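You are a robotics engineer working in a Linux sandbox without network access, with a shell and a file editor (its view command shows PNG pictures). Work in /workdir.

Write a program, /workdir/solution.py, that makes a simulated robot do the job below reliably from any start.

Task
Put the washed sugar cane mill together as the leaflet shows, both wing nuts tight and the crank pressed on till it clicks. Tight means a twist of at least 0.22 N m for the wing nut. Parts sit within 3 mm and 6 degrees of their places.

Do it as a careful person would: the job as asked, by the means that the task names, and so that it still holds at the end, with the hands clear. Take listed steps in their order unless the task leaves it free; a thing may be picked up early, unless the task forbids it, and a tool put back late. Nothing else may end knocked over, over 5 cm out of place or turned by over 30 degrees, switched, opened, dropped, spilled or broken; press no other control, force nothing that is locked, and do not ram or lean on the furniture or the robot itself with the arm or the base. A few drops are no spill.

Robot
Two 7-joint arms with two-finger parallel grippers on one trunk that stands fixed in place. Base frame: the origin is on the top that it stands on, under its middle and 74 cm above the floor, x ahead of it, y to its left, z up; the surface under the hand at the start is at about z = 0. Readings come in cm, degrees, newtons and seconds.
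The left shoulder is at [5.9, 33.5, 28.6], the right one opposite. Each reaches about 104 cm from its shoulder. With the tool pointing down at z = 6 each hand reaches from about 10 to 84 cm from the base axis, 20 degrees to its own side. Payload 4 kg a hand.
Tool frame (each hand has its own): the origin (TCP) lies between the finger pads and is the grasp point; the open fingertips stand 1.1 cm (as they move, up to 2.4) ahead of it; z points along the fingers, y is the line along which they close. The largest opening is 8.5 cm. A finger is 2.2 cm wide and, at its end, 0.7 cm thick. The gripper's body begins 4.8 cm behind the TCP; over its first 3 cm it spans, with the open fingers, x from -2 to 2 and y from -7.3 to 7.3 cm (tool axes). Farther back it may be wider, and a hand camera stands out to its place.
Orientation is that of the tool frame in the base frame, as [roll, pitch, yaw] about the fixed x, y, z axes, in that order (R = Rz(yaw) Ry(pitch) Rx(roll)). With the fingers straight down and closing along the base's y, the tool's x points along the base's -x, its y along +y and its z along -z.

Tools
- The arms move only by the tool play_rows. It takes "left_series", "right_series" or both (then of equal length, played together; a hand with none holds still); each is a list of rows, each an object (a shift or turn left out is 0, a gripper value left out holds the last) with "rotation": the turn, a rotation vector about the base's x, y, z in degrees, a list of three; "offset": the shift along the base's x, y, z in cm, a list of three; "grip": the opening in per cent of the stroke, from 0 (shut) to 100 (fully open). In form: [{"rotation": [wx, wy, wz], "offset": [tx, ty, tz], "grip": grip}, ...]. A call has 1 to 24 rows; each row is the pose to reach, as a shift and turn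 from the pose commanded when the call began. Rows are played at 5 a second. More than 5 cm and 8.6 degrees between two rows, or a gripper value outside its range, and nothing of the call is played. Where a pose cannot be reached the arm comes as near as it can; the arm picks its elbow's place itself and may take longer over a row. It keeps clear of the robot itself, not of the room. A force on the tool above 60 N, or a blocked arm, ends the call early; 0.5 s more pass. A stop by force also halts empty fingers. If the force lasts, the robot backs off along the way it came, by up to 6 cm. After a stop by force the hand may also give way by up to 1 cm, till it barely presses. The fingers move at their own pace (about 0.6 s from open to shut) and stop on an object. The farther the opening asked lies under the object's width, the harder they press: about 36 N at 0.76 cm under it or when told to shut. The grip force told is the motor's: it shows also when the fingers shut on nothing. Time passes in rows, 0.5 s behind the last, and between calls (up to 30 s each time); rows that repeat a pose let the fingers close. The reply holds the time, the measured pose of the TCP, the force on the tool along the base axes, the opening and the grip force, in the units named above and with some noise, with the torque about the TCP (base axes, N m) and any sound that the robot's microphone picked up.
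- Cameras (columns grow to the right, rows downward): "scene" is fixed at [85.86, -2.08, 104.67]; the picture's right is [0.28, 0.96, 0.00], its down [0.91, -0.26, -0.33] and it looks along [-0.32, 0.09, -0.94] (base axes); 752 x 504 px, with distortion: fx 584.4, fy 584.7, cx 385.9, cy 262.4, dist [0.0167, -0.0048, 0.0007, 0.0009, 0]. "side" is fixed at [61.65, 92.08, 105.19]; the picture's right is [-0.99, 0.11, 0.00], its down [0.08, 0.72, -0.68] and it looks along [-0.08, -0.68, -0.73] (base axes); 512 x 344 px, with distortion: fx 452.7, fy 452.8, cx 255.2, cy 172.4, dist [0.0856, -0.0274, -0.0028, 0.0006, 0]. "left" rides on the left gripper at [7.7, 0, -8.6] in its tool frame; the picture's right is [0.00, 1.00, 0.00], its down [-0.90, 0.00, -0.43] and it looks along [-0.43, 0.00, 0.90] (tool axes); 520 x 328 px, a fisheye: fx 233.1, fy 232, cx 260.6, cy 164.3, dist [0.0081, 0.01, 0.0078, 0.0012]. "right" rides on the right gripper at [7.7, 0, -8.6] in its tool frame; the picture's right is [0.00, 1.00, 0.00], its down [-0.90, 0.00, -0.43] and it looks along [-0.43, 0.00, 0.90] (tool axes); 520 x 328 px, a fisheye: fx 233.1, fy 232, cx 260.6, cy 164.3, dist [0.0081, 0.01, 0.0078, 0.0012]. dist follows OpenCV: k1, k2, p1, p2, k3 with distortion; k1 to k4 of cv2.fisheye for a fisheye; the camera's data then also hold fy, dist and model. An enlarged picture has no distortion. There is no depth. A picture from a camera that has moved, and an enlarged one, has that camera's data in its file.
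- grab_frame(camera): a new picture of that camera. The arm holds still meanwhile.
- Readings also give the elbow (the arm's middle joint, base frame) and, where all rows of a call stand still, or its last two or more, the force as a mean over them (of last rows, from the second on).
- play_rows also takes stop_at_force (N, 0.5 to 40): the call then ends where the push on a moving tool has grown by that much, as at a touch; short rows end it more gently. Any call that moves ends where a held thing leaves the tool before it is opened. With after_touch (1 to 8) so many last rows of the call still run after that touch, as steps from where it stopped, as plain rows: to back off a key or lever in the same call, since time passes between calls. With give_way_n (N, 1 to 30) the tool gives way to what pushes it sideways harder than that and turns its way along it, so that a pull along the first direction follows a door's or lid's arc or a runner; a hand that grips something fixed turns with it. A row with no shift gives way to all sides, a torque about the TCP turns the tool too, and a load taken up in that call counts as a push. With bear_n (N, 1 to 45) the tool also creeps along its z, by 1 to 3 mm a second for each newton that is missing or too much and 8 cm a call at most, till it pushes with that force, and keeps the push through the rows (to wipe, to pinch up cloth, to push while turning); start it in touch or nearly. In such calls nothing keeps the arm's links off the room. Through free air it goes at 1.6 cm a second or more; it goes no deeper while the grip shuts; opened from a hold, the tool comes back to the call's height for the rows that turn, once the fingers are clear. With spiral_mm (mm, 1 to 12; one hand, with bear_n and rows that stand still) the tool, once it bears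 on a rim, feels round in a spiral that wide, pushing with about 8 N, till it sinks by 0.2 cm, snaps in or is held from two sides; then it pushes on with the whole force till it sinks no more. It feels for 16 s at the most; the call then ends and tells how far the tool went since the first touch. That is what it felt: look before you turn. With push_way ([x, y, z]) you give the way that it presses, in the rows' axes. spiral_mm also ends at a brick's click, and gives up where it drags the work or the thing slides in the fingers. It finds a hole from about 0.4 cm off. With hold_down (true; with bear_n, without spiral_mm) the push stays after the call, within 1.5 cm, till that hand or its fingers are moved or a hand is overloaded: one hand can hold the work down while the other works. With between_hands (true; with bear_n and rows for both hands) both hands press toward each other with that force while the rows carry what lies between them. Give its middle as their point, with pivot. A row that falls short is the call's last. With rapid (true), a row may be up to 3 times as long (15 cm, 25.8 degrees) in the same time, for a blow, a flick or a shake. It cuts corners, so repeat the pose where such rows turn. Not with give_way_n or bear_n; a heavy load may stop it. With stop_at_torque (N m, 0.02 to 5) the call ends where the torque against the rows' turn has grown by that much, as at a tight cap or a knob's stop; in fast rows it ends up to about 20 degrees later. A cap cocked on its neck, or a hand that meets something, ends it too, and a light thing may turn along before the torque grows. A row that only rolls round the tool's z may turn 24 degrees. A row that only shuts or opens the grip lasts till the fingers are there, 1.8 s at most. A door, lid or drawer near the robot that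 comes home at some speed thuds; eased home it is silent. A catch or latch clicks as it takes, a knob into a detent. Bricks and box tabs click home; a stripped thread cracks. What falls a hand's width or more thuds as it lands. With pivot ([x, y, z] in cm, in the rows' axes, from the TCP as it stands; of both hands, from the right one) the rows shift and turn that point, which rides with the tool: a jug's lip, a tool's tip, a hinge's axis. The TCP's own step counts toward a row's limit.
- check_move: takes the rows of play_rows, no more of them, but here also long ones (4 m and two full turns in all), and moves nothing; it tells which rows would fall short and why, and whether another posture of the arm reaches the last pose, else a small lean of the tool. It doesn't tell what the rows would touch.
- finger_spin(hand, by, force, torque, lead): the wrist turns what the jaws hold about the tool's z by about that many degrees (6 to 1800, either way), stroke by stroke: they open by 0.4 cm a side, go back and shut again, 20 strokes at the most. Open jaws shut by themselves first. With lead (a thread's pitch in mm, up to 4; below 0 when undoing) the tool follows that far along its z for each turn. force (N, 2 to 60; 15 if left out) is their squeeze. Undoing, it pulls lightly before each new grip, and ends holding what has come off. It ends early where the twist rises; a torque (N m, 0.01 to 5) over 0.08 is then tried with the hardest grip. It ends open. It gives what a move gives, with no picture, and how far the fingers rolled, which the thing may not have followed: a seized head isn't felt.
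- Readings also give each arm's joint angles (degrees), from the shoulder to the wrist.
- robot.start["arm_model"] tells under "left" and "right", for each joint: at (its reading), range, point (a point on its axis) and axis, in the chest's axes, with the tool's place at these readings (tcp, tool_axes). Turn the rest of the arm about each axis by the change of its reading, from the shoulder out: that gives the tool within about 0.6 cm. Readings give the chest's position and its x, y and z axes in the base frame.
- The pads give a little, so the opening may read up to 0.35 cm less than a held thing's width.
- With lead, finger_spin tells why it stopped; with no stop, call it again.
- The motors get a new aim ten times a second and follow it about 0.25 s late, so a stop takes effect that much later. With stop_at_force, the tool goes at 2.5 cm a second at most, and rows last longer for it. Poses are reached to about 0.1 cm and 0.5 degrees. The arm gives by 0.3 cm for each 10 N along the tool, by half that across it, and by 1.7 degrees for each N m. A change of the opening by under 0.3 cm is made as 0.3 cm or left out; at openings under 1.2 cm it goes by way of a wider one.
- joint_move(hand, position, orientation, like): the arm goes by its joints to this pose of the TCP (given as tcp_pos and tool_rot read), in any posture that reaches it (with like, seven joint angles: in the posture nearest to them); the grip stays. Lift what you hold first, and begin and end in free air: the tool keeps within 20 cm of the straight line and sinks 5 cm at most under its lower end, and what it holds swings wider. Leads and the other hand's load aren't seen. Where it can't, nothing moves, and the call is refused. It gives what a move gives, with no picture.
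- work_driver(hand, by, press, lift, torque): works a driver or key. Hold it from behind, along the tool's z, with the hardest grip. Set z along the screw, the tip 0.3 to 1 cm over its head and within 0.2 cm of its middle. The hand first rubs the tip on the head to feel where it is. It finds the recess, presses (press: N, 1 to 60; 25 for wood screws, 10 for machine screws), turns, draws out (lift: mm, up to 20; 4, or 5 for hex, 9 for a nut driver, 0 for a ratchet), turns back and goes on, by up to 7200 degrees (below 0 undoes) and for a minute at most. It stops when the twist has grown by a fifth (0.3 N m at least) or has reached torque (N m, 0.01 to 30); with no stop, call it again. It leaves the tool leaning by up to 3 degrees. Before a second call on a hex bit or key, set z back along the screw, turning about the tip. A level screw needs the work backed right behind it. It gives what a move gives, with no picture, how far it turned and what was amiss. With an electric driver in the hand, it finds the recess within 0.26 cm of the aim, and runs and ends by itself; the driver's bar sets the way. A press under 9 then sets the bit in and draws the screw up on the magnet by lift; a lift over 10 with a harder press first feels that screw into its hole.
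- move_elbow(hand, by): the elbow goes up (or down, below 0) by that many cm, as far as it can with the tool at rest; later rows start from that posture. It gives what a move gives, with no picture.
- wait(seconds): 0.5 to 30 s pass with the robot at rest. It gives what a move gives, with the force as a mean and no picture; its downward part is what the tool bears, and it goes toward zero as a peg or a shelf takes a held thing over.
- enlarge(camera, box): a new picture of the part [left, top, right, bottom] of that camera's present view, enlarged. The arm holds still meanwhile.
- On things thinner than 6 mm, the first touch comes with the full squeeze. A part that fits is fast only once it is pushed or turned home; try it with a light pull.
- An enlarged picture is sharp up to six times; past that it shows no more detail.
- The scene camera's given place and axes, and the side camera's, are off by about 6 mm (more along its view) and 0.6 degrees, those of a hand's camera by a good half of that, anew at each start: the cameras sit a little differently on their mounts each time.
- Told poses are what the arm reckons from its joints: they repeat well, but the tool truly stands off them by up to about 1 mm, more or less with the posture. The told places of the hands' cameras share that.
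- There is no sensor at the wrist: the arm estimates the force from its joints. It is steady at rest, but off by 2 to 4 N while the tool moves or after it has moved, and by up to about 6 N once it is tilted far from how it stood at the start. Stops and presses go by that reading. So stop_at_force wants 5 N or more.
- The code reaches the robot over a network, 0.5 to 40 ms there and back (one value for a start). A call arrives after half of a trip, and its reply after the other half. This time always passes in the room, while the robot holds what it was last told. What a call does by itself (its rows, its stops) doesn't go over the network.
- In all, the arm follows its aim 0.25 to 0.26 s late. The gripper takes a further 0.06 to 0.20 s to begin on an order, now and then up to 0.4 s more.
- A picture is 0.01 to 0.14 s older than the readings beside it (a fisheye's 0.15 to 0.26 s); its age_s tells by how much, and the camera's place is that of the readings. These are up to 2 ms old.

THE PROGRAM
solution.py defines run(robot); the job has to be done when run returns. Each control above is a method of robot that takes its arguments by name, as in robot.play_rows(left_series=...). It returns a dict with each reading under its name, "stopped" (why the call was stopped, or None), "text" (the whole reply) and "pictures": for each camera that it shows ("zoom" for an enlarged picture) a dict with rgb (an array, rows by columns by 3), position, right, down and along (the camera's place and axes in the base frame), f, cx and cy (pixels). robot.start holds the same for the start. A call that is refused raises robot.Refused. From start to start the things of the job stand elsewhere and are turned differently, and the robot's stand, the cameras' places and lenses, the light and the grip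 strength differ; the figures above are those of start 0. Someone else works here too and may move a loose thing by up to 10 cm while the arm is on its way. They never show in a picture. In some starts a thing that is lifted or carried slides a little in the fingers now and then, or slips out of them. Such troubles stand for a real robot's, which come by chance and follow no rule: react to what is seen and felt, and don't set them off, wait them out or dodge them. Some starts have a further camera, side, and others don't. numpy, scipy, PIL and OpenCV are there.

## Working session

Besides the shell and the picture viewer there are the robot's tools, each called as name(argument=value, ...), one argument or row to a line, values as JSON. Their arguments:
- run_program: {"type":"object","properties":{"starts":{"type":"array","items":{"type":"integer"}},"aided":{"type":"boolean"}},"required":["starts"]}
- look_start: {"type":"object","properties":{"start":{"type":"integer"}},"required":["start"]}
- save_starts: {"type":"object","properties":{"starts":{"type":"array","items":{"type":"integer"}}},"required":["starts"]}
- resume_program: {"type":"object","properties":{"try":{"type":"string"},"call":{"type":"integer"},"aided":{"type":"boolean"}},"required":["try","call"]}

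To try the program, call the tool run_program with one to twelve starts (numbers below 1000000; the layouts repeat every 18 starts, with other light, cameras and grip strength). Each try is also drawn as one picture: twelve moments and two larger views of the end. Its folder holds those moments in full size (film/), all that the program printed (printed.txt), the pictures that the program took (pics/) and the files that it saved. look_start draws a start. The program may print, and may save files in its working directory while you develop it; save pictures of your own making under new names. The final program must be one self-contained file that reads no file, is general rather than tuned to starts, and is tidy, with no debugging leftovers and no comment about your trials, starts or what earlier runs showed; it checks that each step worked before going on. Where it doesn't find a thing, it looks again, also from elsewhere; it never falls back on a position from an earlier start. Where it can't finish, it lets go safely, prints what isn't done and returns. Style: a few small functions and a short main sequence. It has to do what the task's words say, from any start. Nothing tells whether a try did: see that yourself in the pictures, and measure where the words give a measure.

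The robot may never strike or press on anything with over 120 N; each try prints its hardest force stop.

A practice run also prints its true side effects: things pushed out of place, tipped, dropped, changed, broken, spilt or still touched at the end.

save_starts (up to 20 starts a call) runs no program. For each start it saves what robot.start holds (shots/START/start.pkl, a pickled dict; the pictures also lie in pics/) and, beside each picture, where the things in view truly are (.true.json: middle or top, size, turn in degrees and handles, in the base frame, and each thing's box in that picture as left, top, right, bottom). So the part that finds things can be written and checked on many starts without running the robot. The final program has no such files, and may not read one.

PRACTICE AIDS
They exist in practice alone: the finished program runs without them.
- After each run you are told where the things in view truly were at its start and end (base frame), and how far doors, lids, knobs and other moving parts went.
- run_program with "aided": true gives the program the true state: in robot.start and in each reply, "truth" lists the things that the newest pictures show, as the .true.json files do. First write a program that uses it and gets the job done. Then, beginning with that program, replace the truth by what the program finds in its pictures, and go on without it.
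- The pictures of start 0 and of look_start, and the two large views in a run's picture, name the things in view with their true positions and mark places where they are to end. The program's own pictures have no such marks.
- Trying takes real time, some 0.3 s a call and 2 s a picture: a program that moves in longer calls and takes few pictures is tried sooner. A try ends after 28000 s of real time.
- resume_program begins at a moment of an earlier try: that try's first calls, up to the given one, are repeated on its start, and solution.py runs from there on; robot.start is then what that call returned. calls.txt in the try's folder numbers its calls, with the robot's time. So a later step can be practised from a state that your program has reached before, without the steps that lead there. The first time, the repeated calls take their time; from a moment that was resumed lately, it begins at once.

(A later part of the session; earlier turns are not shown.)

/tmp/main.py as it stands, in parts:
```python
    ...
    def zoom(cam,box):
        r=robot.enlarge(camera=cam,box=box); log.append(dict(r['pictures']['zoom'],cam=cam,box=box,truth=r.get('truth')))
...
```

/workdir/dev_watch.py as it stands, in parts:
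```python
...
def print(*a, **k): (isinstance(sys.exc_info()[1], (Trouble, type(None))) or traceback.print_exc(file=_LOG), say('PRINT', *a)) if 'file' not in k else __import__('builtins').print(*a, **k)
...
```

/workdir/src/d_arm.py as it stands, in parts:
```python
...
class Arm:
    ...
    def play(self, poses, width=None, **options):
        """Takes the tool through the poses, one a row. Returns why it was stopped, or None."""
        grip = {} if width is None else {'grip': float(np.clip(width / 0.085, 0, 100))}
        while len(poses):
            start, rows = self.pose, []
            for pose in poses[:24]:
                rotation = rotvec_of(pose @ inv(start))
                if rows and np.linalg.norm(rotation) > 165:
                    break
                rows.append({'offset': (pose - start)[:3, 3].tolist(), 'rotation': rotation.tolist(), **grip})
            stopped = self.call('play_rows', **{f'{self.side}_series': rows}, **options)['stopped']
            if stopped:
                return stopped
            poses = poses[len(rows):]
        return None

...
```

run_program(
  starts=[168,169,170,171,172,173,174,175,176,177],
)

```text
start 168: the program ran to its end; ended at 1321 s after 792 calls; force stops 0; side effects: none; picture: runs/063_start168/film.png
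truly, at the start (base frame, cm): blue mill frame middle [45.8, -4.3, 7.6], turned 127.0 degrees; juice pan middle [74.7, -26.6, 1.9], turned -41.0 degrees; sieve plate middle [67.2, -13.4, 2.9], turned 135.0 degrees; grooved lower roller middle [23.2, 13.5, 2.8], turned -140.0 degrees; fluted drive roller middle [16.6, 9.7, 2.8], turned -139.0 degrees; brass bearing block middle [73.5, -15.8, 2.4], turned -170.0 degrees; brass bearing block middle [62.6, -17.2, 2.4], turned 19.0 degrees; blue top plate middle [56.8, -27.5, 1.6], turned 49.0 degrees; wing nut middle [23.3, 24.8, 1.9], turned 131.0 degrees; wing nut middle [22.1, 37.0, 0.8], turned -22.0 degrees; mill crank middle [34.1, 18.6, 2.1], turned -139.0 degrees; cane mill leaflet middle [21.0, -21.6, 13.3], turned 128.0 degrees; long dark parts board middle [25.2, 16.5, 0.8], turned 131.0 degrees; wide dark parts board middle [65.8, -22.6, 0.9], turned 135.0 degrees
truly, at the end (base frame, cm): blue mill frame middle [45.8, -4.3, 7.6], turned 127.0 degrees; juice pan middle [46.0, -4.2, 2.5], turned 127.0 degrees; sieve plate middle [48.8, -2.1, 3.9], turned 127.0 degrees; grooved lower roller middle [42.9, -6.6, 6.4], turned -143.0 degrees; fluted drive roller middle [42.0, -5.5, 10.6], turned 37.0 degrees; brass bearing block middle [45.9, -10.7, 8.5], turned 127.0 degrees; brass bearing block middle [39.7, -2.3, 8.5], turned 127.0 degrees; blue top plate middle [42.8, -6.6, 12.6], turned -53.0 degrees; wing nut middle [41.2, -1.2, 14.9], turned -12.0 degrees; wing nut middle [44.3, -11.8, 14.9], turned 155.0 degrees; mill crank middle [36.1, 3.1, 6.8], turned 36.0 degrees
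fit_part: the juice pan has left the fingers
fit_part: the wing nut has left the fingers
The mill is put together: both wing nuts are tight and the crank has clicked on.

start 169: the program ran to its end; ended at 1158 s after 713 calls; force stops 0; side effects: none; picture: runs/063_start169/film.png
truly, at the start (base frame, cm): blue mill frame middle [51.3, -4.7, 7.6], turned 73.0 degrees; juice pan middle [51.0, -47.6, 1.7], turned -5.0 degrees; sieve plate middle [59.3, -27.2, 2.9], turned 90.0 degrees; grooved lower roller middle [48.5, 24.0, 2.8], turned -178.0 degrees; fluted drive roller middle [40.9, 25.1, 2.8], turned -177.0 degrees; brass bearing block middle [54.4, -33.7, 2.4], turned -123.0 degrees; brass bearing block middle [54.9, -21.2, 2.4], turned 27.0 degrees; blue top plate middle [44.3, -27.2, 2.0], turned 90.0 degrees; wing nut middle [61.0, 30.4, 1.6], turned 84.0 degrees; wing nut middle [59.5, 41.0, 0.8], turned -49.0 degrees; mill crank middle [60.2, 21.5, 2.1], turned -177.0 degrees; long dark parts board middle [51.9, 25.2, 0.8], turned 93.0 degrees; cane mill leaflet middle [21.5, -6.3, 13.3], turned 93.0 degrees; wide dark parts board middle [51.8, -32.7, 0.9], turned 90.0 degrees
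truly, at the end (base frame, cm): blue mill frame middle [51.2, -4.7, 7.6], turned 73.0 degrees; juice pan middle [51.5, -4.8, 2.5], turned 73.0 degrees; sieve plate middle [54.8, -5.9, 3.9], turned 73.0 degrees; grooved lower roller middle [47.6, -3.6, 6.4], turned 163.0 degrees; fluted drive roller middle [48.1, -2.2, 10.6], turned -17.0 degrees; brass bearing block middle [46.1, -8.6, 8.5], turned -107.0 degrees; brass bearing block middle [49.2, 1.4, 8.5], turned 73.0 degrees; blue top plate middle [47.7, -3.6, 12.6], turned 73.0 degrees; wing nut middle [44.3, -8.0, 14.9], turned -89.0 degrees; wing nut middle [51.0, 0.8, 14.9], turned -92.0 degrees; mill crank middle [51.5, 7.6, 6.8], turned -18.0 degrees
fit_part: the wing nut has left the fingers
fit_part: the wing nut has left the fingers
The mill is put together: both wing nuts are tight and the crank has clicked on.

start 170: the program ran to its end; ended at 1231 s after 745 calls; force stops 0; side effects: none; picture: runs/063_start170/film.png
truly, at the start (base frame, cm): blue mill frame middle [46.7, 9.7, 7.6], turned 97.0 degrees; juice pan middle [44.1, -35.1, 1.7], turned 147.0 degrees; sieve plate middle [53.2, -12.8, 2.9], turned 96.0 degrees; grooved lower roller middle [42.6, 42.4, 2.8], turned 174.0 degrees; fluted drive roller middle [35.2, 44.1, 2.8], turned 175.0 degrees; brass bearing block middle [46.4, -19.4, 2.4], turned 18.0 degrees; brass bearing block middle [46.7, -3.5, 1.6], turned 118.0 degrees; blue top plate middle [38.3, -14.3, 2.0], turned 96.0 degrees; wing nut middle [48.5, 49.3, 1.5], turned -55.0 degrees; wing nut middle [55.5, 53.9, 1.5], turned -34.0 degrees; mill crank middle [54.1, 38.7, 2.1], turned 178.0 degrees; long dark parts board middle [46.2, 43.2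, 0.8], turned 88.0 degrees; cane mill leaflet middle [15.7, -0.9, 13.3], turned 90.0 degrees; wide dark parts board middle [46.3, -19.0, 0.9], turned 96.0 degrees
truly, at the end (base frame, cm): blue mill frame middle [46.7, 9.6, 7.6], turned 97.0 degrees; juice pan middle [47.0, 9.7, 2.5], turned 97.0 degrees; sieve plate middle [50.4, 10.0, 3.9], turned 97.0 degrees; grooved lower roller middle [43.0, 9.2, 6.4], turned 7.0 degrees; fluted drive roller middle [42.9, 10.5, 10.6], turned 7.0 degrees; brass bearing block middle [42.3, 14.4, 8.5], turned -83.0 degrees; brass bearing block middle [43.7, 4.0, 8.5], turned 97.0 degrees; blue top plate middle [43.0, 9.2, 12.6], turned 97.0 degrees; wing nut middle [41.8, 3.8, 14.9], turned -85.0 degrees; wing nut middle [44.2, 14.6, 14.9], turned -59.0 degrees; mill crank middle [41.9, 20.8, 6.8], turned 7.0 degrees
The mill is put together: both wing nuts are tight and the crank has clicked on.

start 171: the program ran to its end; ended at 1560 s after 933 calls; force stops 0; side effects: none; picture: runs/063_start171/film.png
truly, at the start (base frame, cm): blue mill frame middle [45.4, -4.1, 7.6], turned 140.0 degrees; juice pan middle [73.1, -33.7, 1.9], turned 169.0 degrees; sieve plate middle [69.0, -14.1, 2.9], turned 135.0 degrees; grooved lower roller middle [26.2, 15.8, 2.8], turned -121.0 degrees; fluted drive roller middle [21.4, 9.8, 2.8], turned -120.0 degrees; brass bearing block middle [66.6, -21.5, 2.4], turned 135.0 degrees; brass bearing block middle [53.9, -12.3, 1.6], turned -48.0 degrees; blue top plate middle [54.7, -26.1, 2.0], turned -41.0 degrees; wing nut middle [24.2, 26.9, 1.6], turned -99.0 degrees; wing nut middle [28.1, 30.9, 1.6], turned 122.0 degrees; mill crank middle [34.4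, 24.5, 2.1], turned -118.0 degrees; cane mill leaflet middle [23.6, -24.8, 13.3], turned 134.0 degrees; long dark parts board middle [26.9, 19.4, 0.8], turned 152.0 degrees; wide dark parts board middle [67.7, -23.3, 0.9], turned 135.0 degrees
truly, at the end (base frame, cm): blue mill frame middle [45.4, -4.2, 7.6], turned 140.0 degrees; juice pan middle [45.6, -3.9, 2.5], turned 139.0 degrees; sieve plate middle [47.9, -1.3, 3.9], turned 139.0 degrees; grooved lower roller middle [42.9, -7.0, 6.4], turned -130.0 degrees; fluted drive roller middle [42.0, -6.1, 10.6], turned 50.0 degrees; brass bearing block middle [47.0, -10.4, 8.5], turned 140.0 degrees; brass bearing block middle [39.0, -3.6, 8.5], turned 140.0 degrees; blue top plate middle [43.1, -7.0, 12.6], turned -40.0 degrees; wing nut middle [45.7, -11.8, 14.9], turned 176.0 degrees; wing nut middle [40.3, -2.2, 14.9], turned 167.0 degrees; mill crank middle [34.3, 0.8, 6.8], turned 49.0 degrees
fit_part: the bearing block has left the fingers
fit_part: the bearing block has left the fingers
fit_part: the wing nut has left the fingers
The mill is put together: both wing nuts are tight and the crank has clicked on.

start 172: the program ran to its end; ended at 1443 s after 884 calls; force stops 0; side effects: none; picture: runs/063_start172/film.png
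truly, at the start (base frame, cm): blue mill frame middle [47.8, -4.0, 7.6], turned 126.0 degrees; juice pan middle [80.3, -25.0, 1.9], turned -141.0 degrees; sieve plate middle [67.2, -13.4, 2.9], turned 135.0 degrees; grooved lower roller middle [24.9, 14.1, 2.8], turned -134.0 degrees; fluted drive roller middle [18.8, 9.6, 2.8], turned -133.0 degrees; brass bearing block middle [65.9, -21.4, 2.4], turned 80.0 degrees; brass bearing block middle [61.4, -5.1, 0.9], turned -49.0 degrees; blue top plate middle [53.2, -24.4, 1.6], turned 17.0 degrees; wing nut middle [29.0, 24.5, 1.6], turned 179.0 degrees; wing nut middle [21.4, 35.8, 0.8], turned -38.0 degrees; mill crank middle [35.1, 20.4, 2.1], turned -133.0 degrees; cane mill leaflet middle [26.2, -26.6, 13.3], turned 133.0 degrees; wide dark parts board middle [65.8, -22.6, 0.9], turned 135.0 degrees; long dark parts board middle [26.6, 17.3, 0.8], turned 137.0 degrees
truly, at the end (base frame, cm): blue mill frame middle [47.8, -4.0, 7.6], turned 126.0 degrees; juice pan middle [48.0, -3.8, 2.5], turned 125.0 degrees; sieve plate middle [50.8, -1.8, 3.9], turned 125.0 degrees; grooved lower roller middle [44.8, -6.3, 6.4], turned 35.0 degrees; fluted drive roller middle [44.0, -5.1, 10.6], turned 36.0 degrees; brass bearing block middle [41.7, -1.9, 8.5], turned 126.0 degrees; brass bearing block middle [47.8, -10.4, 8.5], turned -54.0 degrees; blue top plate middle [44.7, -6.1, 12.6], turned -55.0 degrees; wing nut middle [43.2, -0.8, 14.9], turned -95.0 degrees; wing nut middle [46.2, -11.5, 14.9], turned -79.0 degrees; mill crank middle [38.2, 3.5, 6.8], turned 35.0 degrees
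fit_part: the bearing block has moved
fit_part: the bearing block has left the fingers
fit_part: the bearing block has left the fingers
The mill is put together: both wing nuts are tight and the crank has clicked on.

start 173: the program ran to its end; ended at 3092 s after 1454 calls; force stops 0; side effects: mill nut0 on the floor; picture: runs/063_start173/film.png
truly, at the start (base frame, cm): blue mill frame middle [44.8, -1.8, 7.6], turned 125.0 degrees; juice pan middle [74.5, -29.3, 1.9], turned -115.0 degrees; sieve plate middle [67.2, -13.4, 2.9], turned 135.0 degrees; grooved lower roller middle [26.2, 17.8, 2.8], turned -142.0 degrees; fluted drive roller middle [19.5, 14.2, 2.8], turned -141.0 degrees; brass bearing block middle [64.7, -20.8, 2.4], turned 135.0 degrees; brass bearing block middle [56.7, -9.6, 1.6], turned 169.0 degrees; blue top plate middle [56.6, -24.0, 2.0], turned 135.0 degrees; wing nut middle [25.2, 27.6, 1.6], turned 106.0 degrees; wing nut middle [22.3, 38.2, 0.8], turned -24.0 degrees; mill crank middle [37.2, 22.6, 2.1], turned -141.0 degrees; cane mill leaflet middle [26.5, -25.7, 13.3], turned 131.0 degrees; wide dark parts board middle [65.8, -22.6, 0.9], turned 135.0 degrees; long dark parts board middle [28.3, 20.8, 0.8], turned 129.0 degrees
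truly, at the end (base frame, cm): blue mill frame middle [44.8, -1.8, 7.6], turned 125.0 degrees; juice pan middle [45.1, -1.7, 2.5], turned 125.0 degrees; sieve plate middle [47.9, 0.3, 3.9], turned -55.0 degrees; grooved lower roller middle [41.8, -4.1, 6.4], turned 35.0 degrees; fluted drive roller middle [41.1, -2.9, 10.6], turned -145.0 degrees; brass bearing block middle [38.8, 0.3, 8.5], turned 125.0 degrees; brass bearing block middle [44.7, -8.3, 8.5], turned 125.0 degrees; blue top plate middle [41.7, -4.0, 12.6], turned -55.0 degrees; wing nut middle [34.5, 32.5, -73.3], turned 171.0 degrees; wing nut middle [40.3, 1.4, 14.9], turned -170.0 degrees; mill crank middle [37.1, 22.6, 2.1], turned -141.0 degrees
fit_part: something is in the way
fit_part: the wing nut has left the fingers
fit_part: the wing nut is not to be seen
fit_part: the wing nut is not to be seen
fit_part: the wing nut is not to be seen
fit_part: the wing nut is not to be seen
Stopped, as fit_part keeps failing. Not done: fit_part (wing nut), tighten (wing nut), fit_part (crank)

start 174: the program ran to its end; ended at 1227 s after 757 calls; force stops 0; side effects: none; picture: runs/063_start174/film.png
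truly, at the start (base frame, cm): blue mill frame middle [49.6, -1.3, 7.6], turned 153.0 degrees; juice pan middle [80.3, -29.3, 1.7], turned -129.0 degrees; sieve plate middle [66.5, -11.7, 2.9], turned 139.0 degrees; grooved lower roller middle [22.6, 16.3, 2.8], turned -136.0 degrees; fluted drive roller middle [16.3, 12.0, 2.8], turned -135.0 degrees; brass bearing block middle [73.4, -16.6, 2.4], turned 47.0 degrees; brass bearing block middle [59.2, -14.7, 2.4], turned 139.0 degrees; blue top plate middle [59.7, -29.9, 1.6], turned 176.0 degrees; wing nut middle [28.7, 28.3, 1.6], turned 76.0 degrees; wing nut middle [23.7, 32.2, 1.6], turned -52.0 degrees; mill crank middle [33.1, 22.2, 2.1], turned -135.0 degrees; cane mill leaflet middle [27.9, -27.5, 13.3], turned 129.0 degrees; long dark parts board middle [24.4, 19.5, 0.8], turned 135.0 degrees
truly, at the end (base frame, cm): blue mill frame middle [49.6, -1.3, 7.6], turned 154.0 degrees; juice pan middle [49.8, -1.1, 2.5], turned 154.0 degrees; sieve plate middle [51.3, 2.0, 3.9], turned 154.0 degrees; grooved lower roller middle [48.1, -4.7, 6.4], turned -116.0 degrees; fluted drive roller middle [46.8, -4.1, 10.6], turned 64.0 degrees; brass bearing block middle [52.6, -7.0, 8.5], turned 154.0 degrees; brass bearing block middle [43.3, -2.4, 8.5], turned 154.0 degrees; blue top plate middle [48.0, -4.7, 12.6], turned 154.0 degrees; wing nut middle [44.1, -0.7, 14.9], turned -72.0 degrees; wing nut middle [51.8, -8.7, 14.9], turned -83.0 degrees; mill crank middle [37.6, 0.8, 6.8], turned 63.0 degrees
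The mill is put together: both wing nuts are tight and the crank has clicked on.

start 175: the program ran to its end; ended at 1336 s after 795 calls; force stops 0; side effects: none; picture: runs/063_start175/film.png
truly, at the start (base frame, cm): blue mill frame middle [46.5, -3.4, 7.6], turned 110.0 degrees; juice pan middle [79.0, -22.4, 1.9], turned -22.0 degrees; sieve plate middle [66.6, -11.4, 2.9], turned 136.0 degrees; grooved lower roller middle [26.0, 17.1, 2.8], turned -144.0 degrees; fluted drive roller middle [19.2, 13.7, 2.8], turned -143.0 degrees; brass bearing block middle [69.2, -17.8, 2.4], turned 162.0 degrees; brass bearing block middle [63.0, -15.4, 2.4], turned 42.0 degrees; blue top plate middle [54.3, -23.4, 1.6], turned 72.0 degrees; wing nut middle [23.9, 27.4, 1.6], turned -138.0 degrees; wing nut middle [21.3, 36.2, 0.8], turned 116.0 degrees; mill crank middle [37.2, 21.5, 2.1], turned -143.0 degrees; cane mill leaflet middle [23.4, -24.4, 13.3], turned 138.0 degrees; wide dark parts board middle [65.4, -20.6, 0.9], turned 136.0 degrees; long dark parts board middle [28.2, 20.0, 0.8], turned 127.0 degrees
truly, at the end (base frame, cm): blue mill frame middle [46.5, -3.4, 7.6], turned 110.0 degrees; juice pan middle [46.7, -3.3, 2.5], turned 110.0 degrees; sieve plate middle [50.0, -2.2, 3.9], turned -71.0 degrees; grooved lower roller middle [43.0, -4.7, 6.4], turned 20.0 degrees; fluted drive roller middle [42.5, -3.4, 10.6], turned 20.0 degrees; brass bearing block middle [44.7, -9.5, 8.5], turned 110.0 degrees; brass bearing block middle [41.2, 0.3, 8.5], turned 110.0 degrees; blue top plate middle [42.9, -4.5, 12.6], turned 110.0 degrees; wing nut middle [43.0, 0.9, 14.9], turned -83.0 degrees; wing nut middle [42.9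, -10.2, 14.9], turned 176.0 degrees; mill crank middle [39.4, 6.5, 6.8], turned 19.0 degrees
fit_part: the bearing block has left the fingers
fit_part: the wing nut has left the fingers
The mill is put together: both wing nuts are tight and the crank has clicked on.

start 176: the program ran to its end; ended at 1141 s after 712 calls; force stops 0; side effects: none; picture: runs/063_start176/film.png
truly, at the start (base frame, cm): blue mill frame middle [45.5, 0.8, 7.6], turned 112.0 degrees; juice pan middle [41.7, -40.6, 1.8], turned -47.0 degrees; sieve plate middle [53.5, -22.0, 2.9], turned 86.0 degrees; grooved lower roller middle [45.2, 29.9, 2.8], turned -180.0 degrees; fluted drive roller middle [37.6, 31.0, 2.8], turned -179.0 degrees; brass bearing block middle [55.3, -34.0, 2.4], turned -171.0 degrees; brass bearing block middle [50.9, -17.1, 2.4], turned -155.0 degrees; blue top plate middle [35.0, -25.8, 1.6], turned -3.0 degrees; wing nut middle [52.2, 38.8, 1.9], turned 93.0 degrees; wing nut middle [53.8, 43.5, 0.8], turned 27.0 degrees; mill crank middle [56.9, 27.4, 2.1], turned -177.0 degrees; long dark parts board middle [48.6, 31.1, 0.8], turned 93.0 degrees; wide dark parts board middle [45.6, -26.9, 0.9], turned 86.0 degrees; cane mill leaflet middle [16.5, 5.6, 13.3], turned 88.0 degrees
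truly, at the end (base frame, cm): blue mill frame middle [45.5, 0.8, 7.6], turned 112.0 degrees; juice pan middle [45.7, 0.9, 2.5], turned 112.0 degrees; sieve plate middle [49.0, 2.1, 3.9], turned 112.0 degrees; grooved lower roller middle [42.0, -0.6, 6.4], turned -158.0 degrees; fluted drive roller middle [41.6, 0.6, 10.6], turned 22.0 degrees; brass bearing block middle [40.1, 4.2, 8.5], turned -68.0 degrees; brass bearing block middle [44.0, -5.4, 8.5], turned -68.0 degrees; blue top plate middle [42.0, -0.7, 12.6], turned 112.0 degrees; wing nut middle [41.8, 4.9, 14.9], turned -80.0 degrees; wing nut middle [42.2, -6.1, 14.9], turned -85.0 degrees; mill crank middle [38.0, 10.3, 6.8], turned 21.0 degrees
The mill is put together: both wing nuts are tight and the crank has clicked on.

start 177: the program ran to its end; ended at 1369 s after 850 calls; force stops 0; side effects: none; picture: runs/063_start177/film.png
truly, at the start (base frame, cm): blue mill frame middle [49.2, -3.5, 7.6], turned 152.0 degrees; juice pan middle [73.5, -35.5, 1.8], turned 167.0 degrees; sieve plate middle [67.2, -13.4, 2.9], turned 135.0 degrees; grooved lower roller middle [25.3, 16.5, 2.8], turned -139.0 degrees; fluted drive roller middle [18.8, 12.5, 2.8], turned -138.0 degrees; brass bearing block middle [67.0, -18.2, 2.4], turned 29.0 degrees; brass bearing block middle [62.7, -12.8, 2.4], turned -156.0 degrees; blue top plate middle [56.6, -24.0, 2.0], turned 135.0 degrees; wing nut middle [27.0, 30.8, 1.6], turned 46.0 degrees; wing nut middle [20.1, 39.8, 0.8], turned 58.0 degrees; mill crank middle [36.0, 21.8, 2.1], turned -138.0 degrees; cane mill leaflet middle [30.2, -28.8, 13.3], turned 130.0 degrees; long dark parts board middle [27.2, 19.5, 0.8], turned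 132.0 degrees; wide dark parts board middle [65.8, -22.6, 0.9], turned 135.0 degrees
truly, at the end (base frame, cm): blue mill frame middle [49.2, -3.5, 7.6], turned 152.0 degrees; juice pan middle [49.3, -3.3, 2.5], turned 152.0 degrees; sieve plate middle [51.0, -0.2, 3.9], turned 152.0 degrees; grooved lower roller middle [47.4, -6.8, 6.4], turned -118.0 degrees; fluted drive roller middle [46.3, -6.2, 10.6], turned 62.0 degrees; brass bearing block middle [42.8, -4.3, 8.5], turned 152.0 degrees; brass bearing block middle [52.1, -9.2, 8.5], turned -28.0 degrees; blue top plate middle [47.6, -6.8, 12.6], turned 152.0 degrees; wing nut middle [51.2, -10.9, 14.9], turned -87.0 degrees; wing nut middle [43.8, -2.7, 14.9], turned -99.0 degrees; mill crank middle [37.3, -1.1, 6.8], turned 62.0 degrees
truly, parts that move: brown carton left bottom flap turns from 90 (shut) to 0 (open) degrees: 0 at the start, 0 to 0 on the way, 0 at the end; brown carton left wall turns from 90 (shut) to 0 (open) degrees: 2 at the start, 2 to 2 on the way, 2 at the end; brown carton left top flap turns from 90 (shut) to 0 (open) degrees: 0 at the start, 0 to 0 on the way, 0 at the end
fit_part: the juice pan has left the fingers
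fit_part: the wing nut has left the fingers
The mill is put together: both wing nuts are tight and the crank has clicked on.
```

View /workdir/runs/063_start173/film.png

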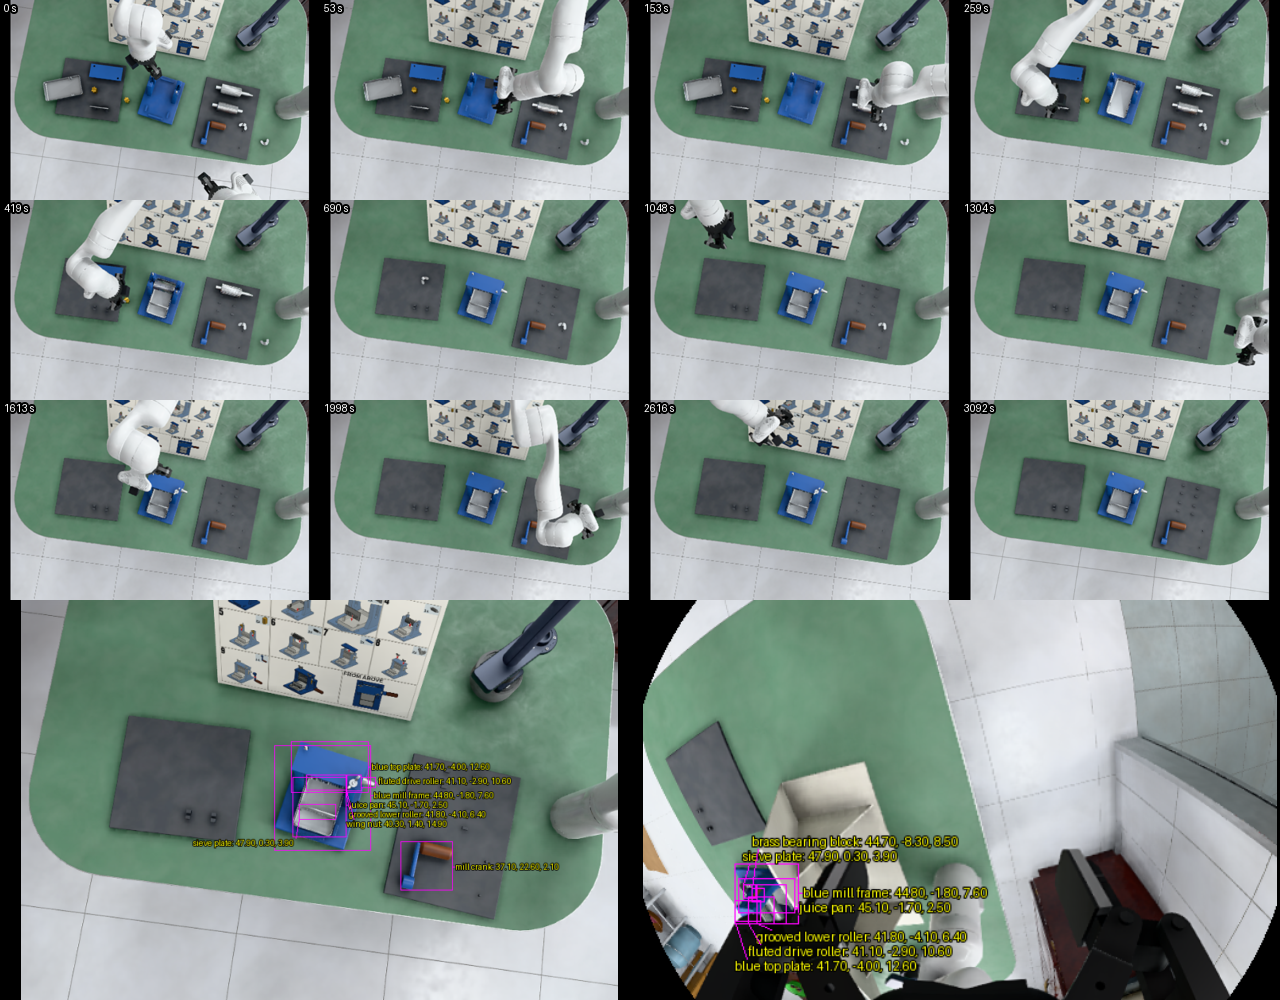

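```bash
cd /workdir && cat runs/063_start173/printed.txt; ls runs/063_start173/pics | grep png | sed -n 1,400p | tr '\n' ' ' | cut -c1-2500; cat sheet.py
```

```text
fit_part: something is in the way
fit_part: the wing nut has left the fingers
fit_part: the wing nut is not to be seen
fit_part: the wing nut is not to be seen
fit_part: the wing nut is not to be seen
fit_part: the wing nut is not to be seen
Stopped, as fit_part keeps failing. Not done: fit_part (wing nut), tighten (wing nut), fit_part (crank)
000_left.png 000_right.png 000_scene.png 000_side.png 007_zoom.png 008_zoom.png 009_zoom.png 010_zoom.png 011_zoom.png 012_zoom.png 013_zoom.png 014_zoom.png 015_zoom.png 020_zoom.png 030_zoom.png 036_zoom.png 042_zoom.png 049_zoom.png 059_zoom.png 065_zoom.png 071_zoom.png 077_zoom.png 083_zoom.png 093_zoom.png 1001_zoom.png 1009_zoom.png 1018_zoom.png 1027_zoom.png 102_zoom.png 1034_zoom.png 1041_zoom.png 1050_zoom.png 1055_zoom.png 1060_zoom.png 1065_zoom.png 1072_zoom.png 1079_zoom.png 107_zoom.png 1084_zoom.png 1089_zoom.png 1095_zoom.png 1100_zoom.png 1105_zoom.png 1110_zoom.png 1118_zoom.png 1123_zoom.png 1124_zoom.png 1125_zoom.png 1126_zoom.png 1127_zoom.png 1128_zoom.png 1129_zoom.png 1130_zoom.png 1131_zoom.png 1136_zoom.png 1144_zoom.png 1150_zoom.png 1156_zoom.png 116_zoom.png 1170_zoom.png 1180_zoom.png 1190_zoom.png 1198_zoom.png 1207_zoom.png 1213_zoom.png 1223_zoom.png 122_zoom.png 1233_zoom.png 1242_zoom.png 1251_zoom.png 1257_zoom.png 1264_zoom.png 1272_zoom.png 1277_zoom.png 1284_zoom.png 1291_zoom.png 1296_zoom.png 1302_zoom.png 1307_zoom.png 130_zoom.png 1312_zoom.png 1317_zoom.png 1322_zoom.png 1330_zoom.png 1336_zoom.png 1337_zoom.png 1338_zoom.png 1339_zoom.png 1340_zoom.png 1341_zoom.png 1342_zoom.png 1343_zoom.png 1344_zoom.png 1349_zoom.png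 1357_zoom.png 1363_zoom.png 136_zoom.png 1370_zoom.png 1384_zoom.png 1395_zoom.png 1404_zoom.png 1412_zoom.png 1420_zoom.png 1425_zoom.png 1434_zoom.png 1443_zoom.png 1452_zoom.png 145_zoom.png 1460_zoom.png 1467_zoom.png 1474_zoom.png 1482_zoom.png 1487_zoom.png 148_zoom.png 1494_zoom.png 1501_zoom.png 1506_zoom.png 1511_zoom.png 1516_zoom.png 1522_zoom.png 153_zoom.png 159_zoom.png 164_zoom.png 170_zoom.png 176_zoom.png 181_zoom.png 191_zoom.png 194_zoom.png 207_zoom.png 213_zoom.png 219_zoom.png 224_zoom.png 231_zoom.png 236_zoom.png 243_zoom.png 246_zoom.png 252_zoom.png 261_zoom.png 266_zoom.png 273_zoom.png 278_zoom.png 284_zoom.png 288_zoom.png 294_zoom.png 299_zoom.png 304_zoom.png 310_zoom.png 315_zoom.png 320_zoom.png 323_zoom.png 330_zoom.png 337_zoom.png 342_zoom.png 348_zoom.png 353_zoom.png 358_zoom.png 361_zoom.png 368_zoom.png 375_zoom.png 381_zoom.png 386_zoom.png 395_zoom.png 398_zoom.png 404_zoom.png 412_zoom.png 418_zoom.png 439_zoom.png 445_zoom.png 458_zoom.png 467_zoom.png 472_zoom.png 477_zoom.png 480_zoom.png 490_zoom.png 496_zoom.png 593_zoom.png 600_zoom.png 611_zoom.png 624_zoom.png 634_zoom.png 655_zoom.png 662_zoom.png 673_zoom.png 678_zoom.png 683_zoom.png 686_z
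import glob,cv2,numpy as np,sys
run,a,b=sys.argv[1],int(sys.argv[2]),int(sys.argv[3]); S=int(sys.argv[4]) if len(sys.argv)>4 else 300; C=1800//S
fs=sorted((int(f.split('/')[-1].split('_')[0]),f) for f in glob.glob(f'runs/{run}/pics/*zoom.png'))
ims=[]
for n,f in fs:
    if a<=n<=b:
        im=cv2.resize(cv2.imread(f),(S,S),interpolation=cv2.INTER_AREA); cv2.putText(im,str(n),(5,20),0,0.7,(0,255,255),2); ims.append(im)
while len(ims)%C: ims.append(ims[0]*0)
cv2.imwrite('/tmp/a.png',np.vstack([np.hstack(ims[i:i+C]) for i in range(0,len(ims),C)])); print(len(ims))
```

```bash
cd /workdir && python3 sheet.py 063_start173 590 735 300; awk '$1>=560 && $1<=680' runs/063_start173/calls.txt | tr '\n' ';' | sed 's/ s / /g; s/play_rows/p/g' | cut -c1-2500
```

```text
24
560 999.1 p;561 1000.2 wait;562 1000.2 enlarge;563 1001.6 p;564 1004.1 p;565 1004.9 p;566 1005.8 p;567 1006.6 p;568 1009.8 p;569 1012.9 p;570 1014.4 p;571 1015.2 p;572 1017.9 p;573 1018.6 p;574 1019.6 wait;575 1019.7 enlarge;576 1039.6 p;577 1043.0 p;578 1044.5 p;579 1047.9 p;580 1051.6 p;581 1053.3 p;582 1054.0 p;583 1055.1 wait;584 1055.1 enlarge;585 1056.5 p;586 1058.9 p;587 1060.0 p;588 1061.3 p;589 1065.4 p;590 1067.9 p;591 1069.0 move_elbow;592 1070.1 p;593 1070.9 p;594 1072.4 p;595 1073.8 p;596 1074.9 p;597 1076.3 p;598 1077.0 p;599 1082.2 p;600 1083.4 p;601 1084.1 p;602 1087.6 p;603 1088.3 p;604 1089.4 wait;605 1089.4 enlarge;606 1111.1 p;607 1112.8 p;608 1114.4 p;609 1115.1 p;610 1116.2 wait;611 1116.2 enlarge;612 1117.5 p;613 1119.8 p;614 1120.8 p;615 1121.9 p;616 1126.8 p;617 1128.7 p;618 1130.0 p;619 1131.9 p;620 1132.7 p;621 1133.7 wait;622 1133.8 enlarge;623 1134.6 p;624 1135.9 p;625 1136.6 p;626 1137.7 wait;627 1137.7 enlarge;628 1139.1 p;629 1140.9 p;630 1141.7 p;631 1142.7 wait;632 1142.7 enlarge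;633 1145.8 p;634 1146.6 p;635 1146.6 enlarge;636 1146.7 enlarge;637 1146.7 enlarge;638 1146.8 enlarge;639 1146.8 enlarge;640 1146.9 enlarge;641 1147.0 enlarge;642 1147.0 enlarge;643 1147.1 enlarge;644 1154.5 p;645 1157.5 p;646 1158.2 p;647 1159.3 wait;648 1159.3 enlarge;649 1163.8 p;650 1166.9 p;651 1167.7 p;652 1171.5 p;653 1174.5 p;654 1176.1 move_elbow;655 1176.9 p;656 1177.9 wait;657 1178.0 enlarge;658 1179.9 p;659 1181.3 p;660 1182.8 move_elbow;661 1183.5 p;662 1184.5 wait;663 1184.6 enlarge;664 1193.5 p;665 1198.2 p;666 1199.5 p;667 1201.0 p;668 1202.1 wait;669 1202.1 enlarge;670 1205.3 p;671 1236.0 p;672 1266.8 p;673 1269.8 p;674 1270.8 p;675 1271.5 p;676 1304.2 p;677 1307.8 p;678 1310.2 p;679 1312.3 move_elbow;680 1313.0 p;
```

View /tmp/a.png

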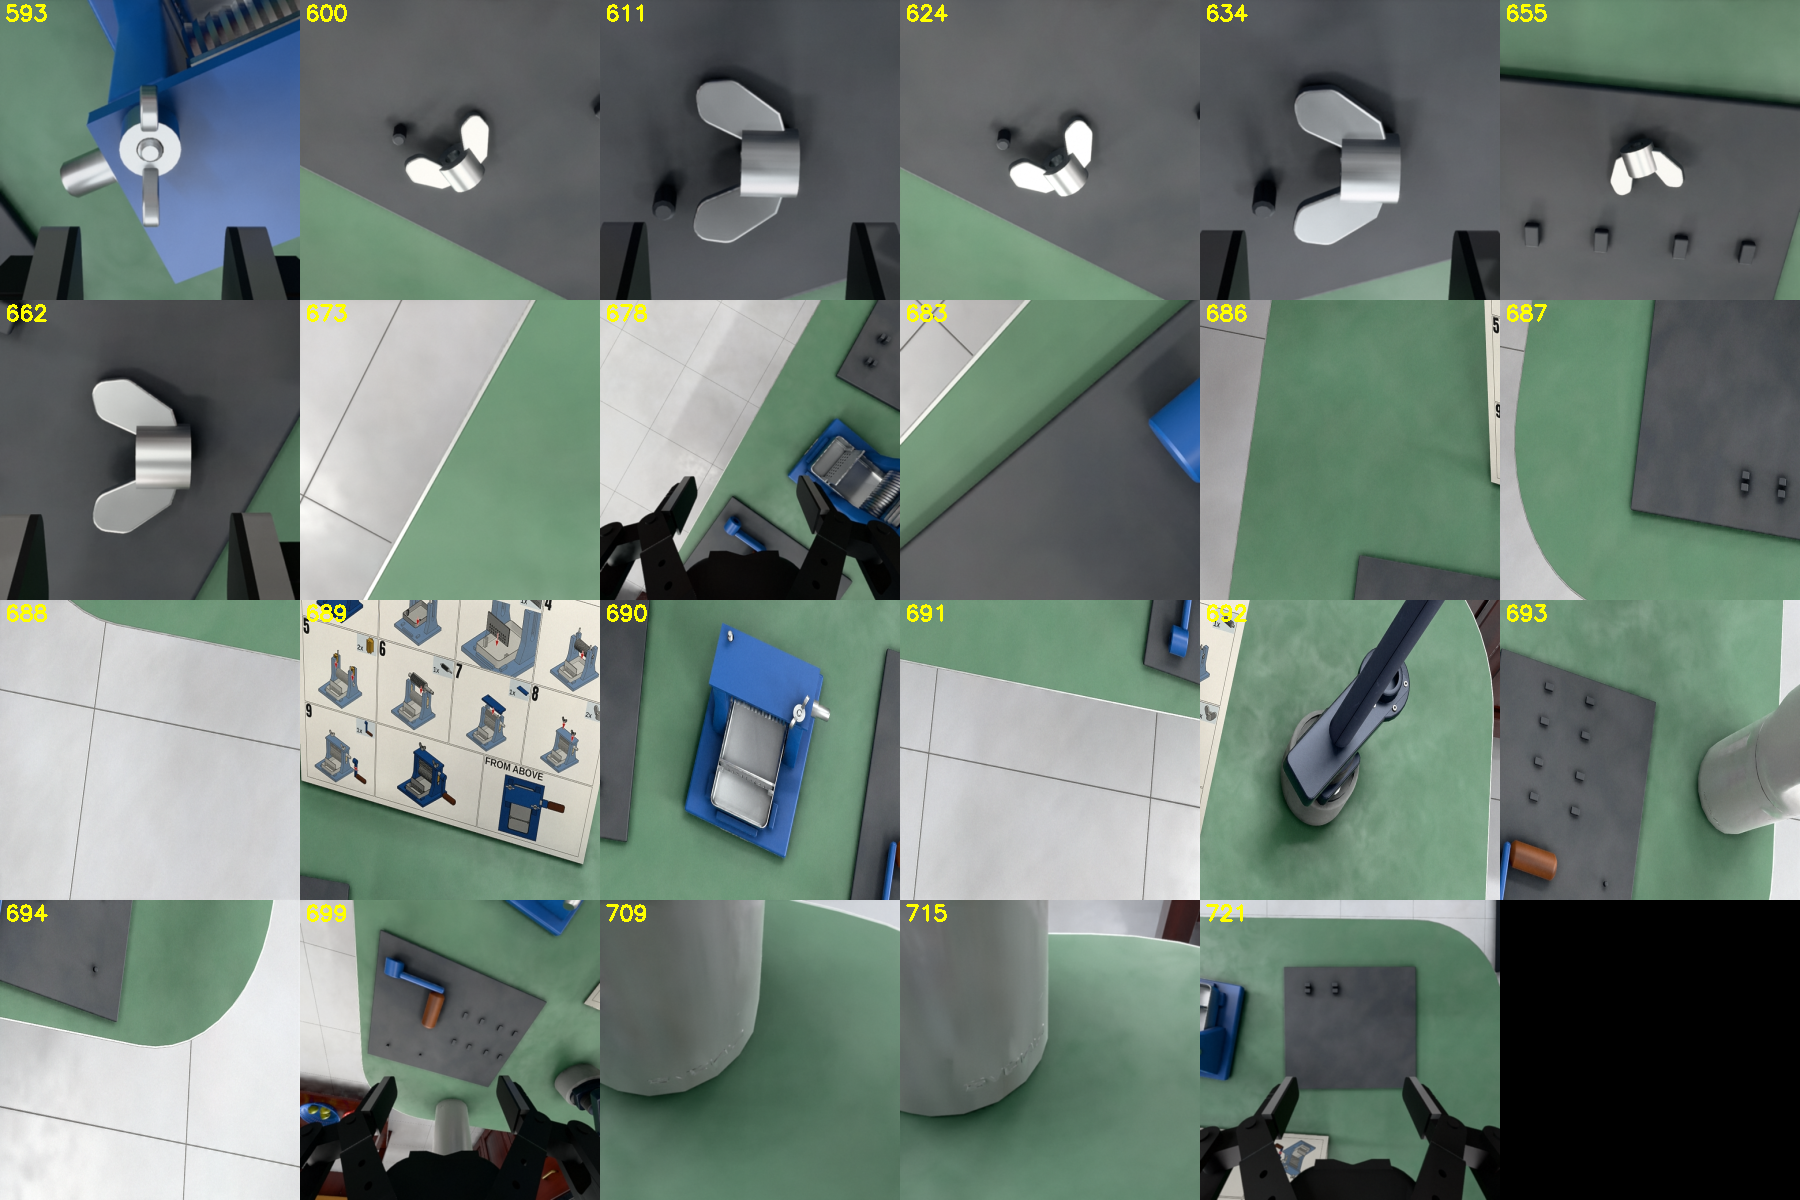

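```bash
cd /workdir && python3 - <<'E'
import glob,json
calls=[l.split() for l in open('runs/063_start173/calls.txt')]
en=[int(c[0]) for c in calls if c[-1]=='enlarge']
fs=sorted(int(f.split('/')[-1].split('_')[0]) for f in glob.glob('runs/063_start173/pics/*zoom.png'))
print(len(en),len(fs))
for c,f in zip(en,fs):
    if 590<=f<=686:
        d=json.load(open(f'runs/063_start173/pics/{f:03d}_zoom.json'))
        print(c,f,[round(x,1) for x in d['position']],[round(x,2) for x in d['along']])
E
awk '$1>=520 && $1<=562' runs/063_start173/calls.txt | tr '\n' ';' | sed 's/ s / /g; s/play_rows/p/g'
```

```text
236 236
545 593 [47.9, 2.5, 30.9] [-0.42, -0.06, -0.9]
552 600 [37.1, 24.2, 19.0] [-0.69, 0.18, -0.7]
562 611 [27.6, 20.0, 16.4] [-0.14, 0.41, -0.9]
575 624 [37.4, 24.2, 19.0] [-0.69, 0.19, -0.7]
584 634 [28.5, 17.2, 14.6] [-0.19, 0.58, -0.79]
605 655 [33.6, 4.6, 21.6] [-0.36, 0.36, -0.86]
611 662 [31.6, 16.8, 16.4] [-0.2, -0.38, -0.9]
622 673 [61.8, 14.1, 22.1] [-0.26, 0.07, -0.96]
627 678 [55.3, 15.8, 30.0] [-0.01, -0.0, -1.0]
632 683 [43.6, 27.5, 23.0] [-0.27, 0.0, -0.96]
635 686 [56.7, 12.4, 114.5] [-0.08, -0.1, -0.99]
520 905.7 p;521 908.8 p;522 909.8 p;523 910.5 p;524 911.7 p;525 916.4 p;526 917.4 p;527 918.5 p;528 921.7 p;529 922.6 p;530 923.4 p;531 924.9 p;532 929.7 p;533 930.6 p;534 931.8 p;535 934.9 p;536 935.9 p;537 936.6 p;538 938.0 p;539 942.3 p;540 943.4 p;541 945.0 p;542 945.9 p;543 947.3 p;544 948.3 wait;545 948.3 enlarge;546 952.6 p;547 957.5 p;548 958.3 p;549 961.0 p;550 961.7 p;551 962.8 wait;552 962.8 enlarge;553 983.6 p;554 986.5 p;555 987.5 p;556 990.6 p;557 992.6 move_elbow;558 996.3 p;559 997.6 p;560 999.1 p;561 1000.2 wait;562 1000.2 enlarge;
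```

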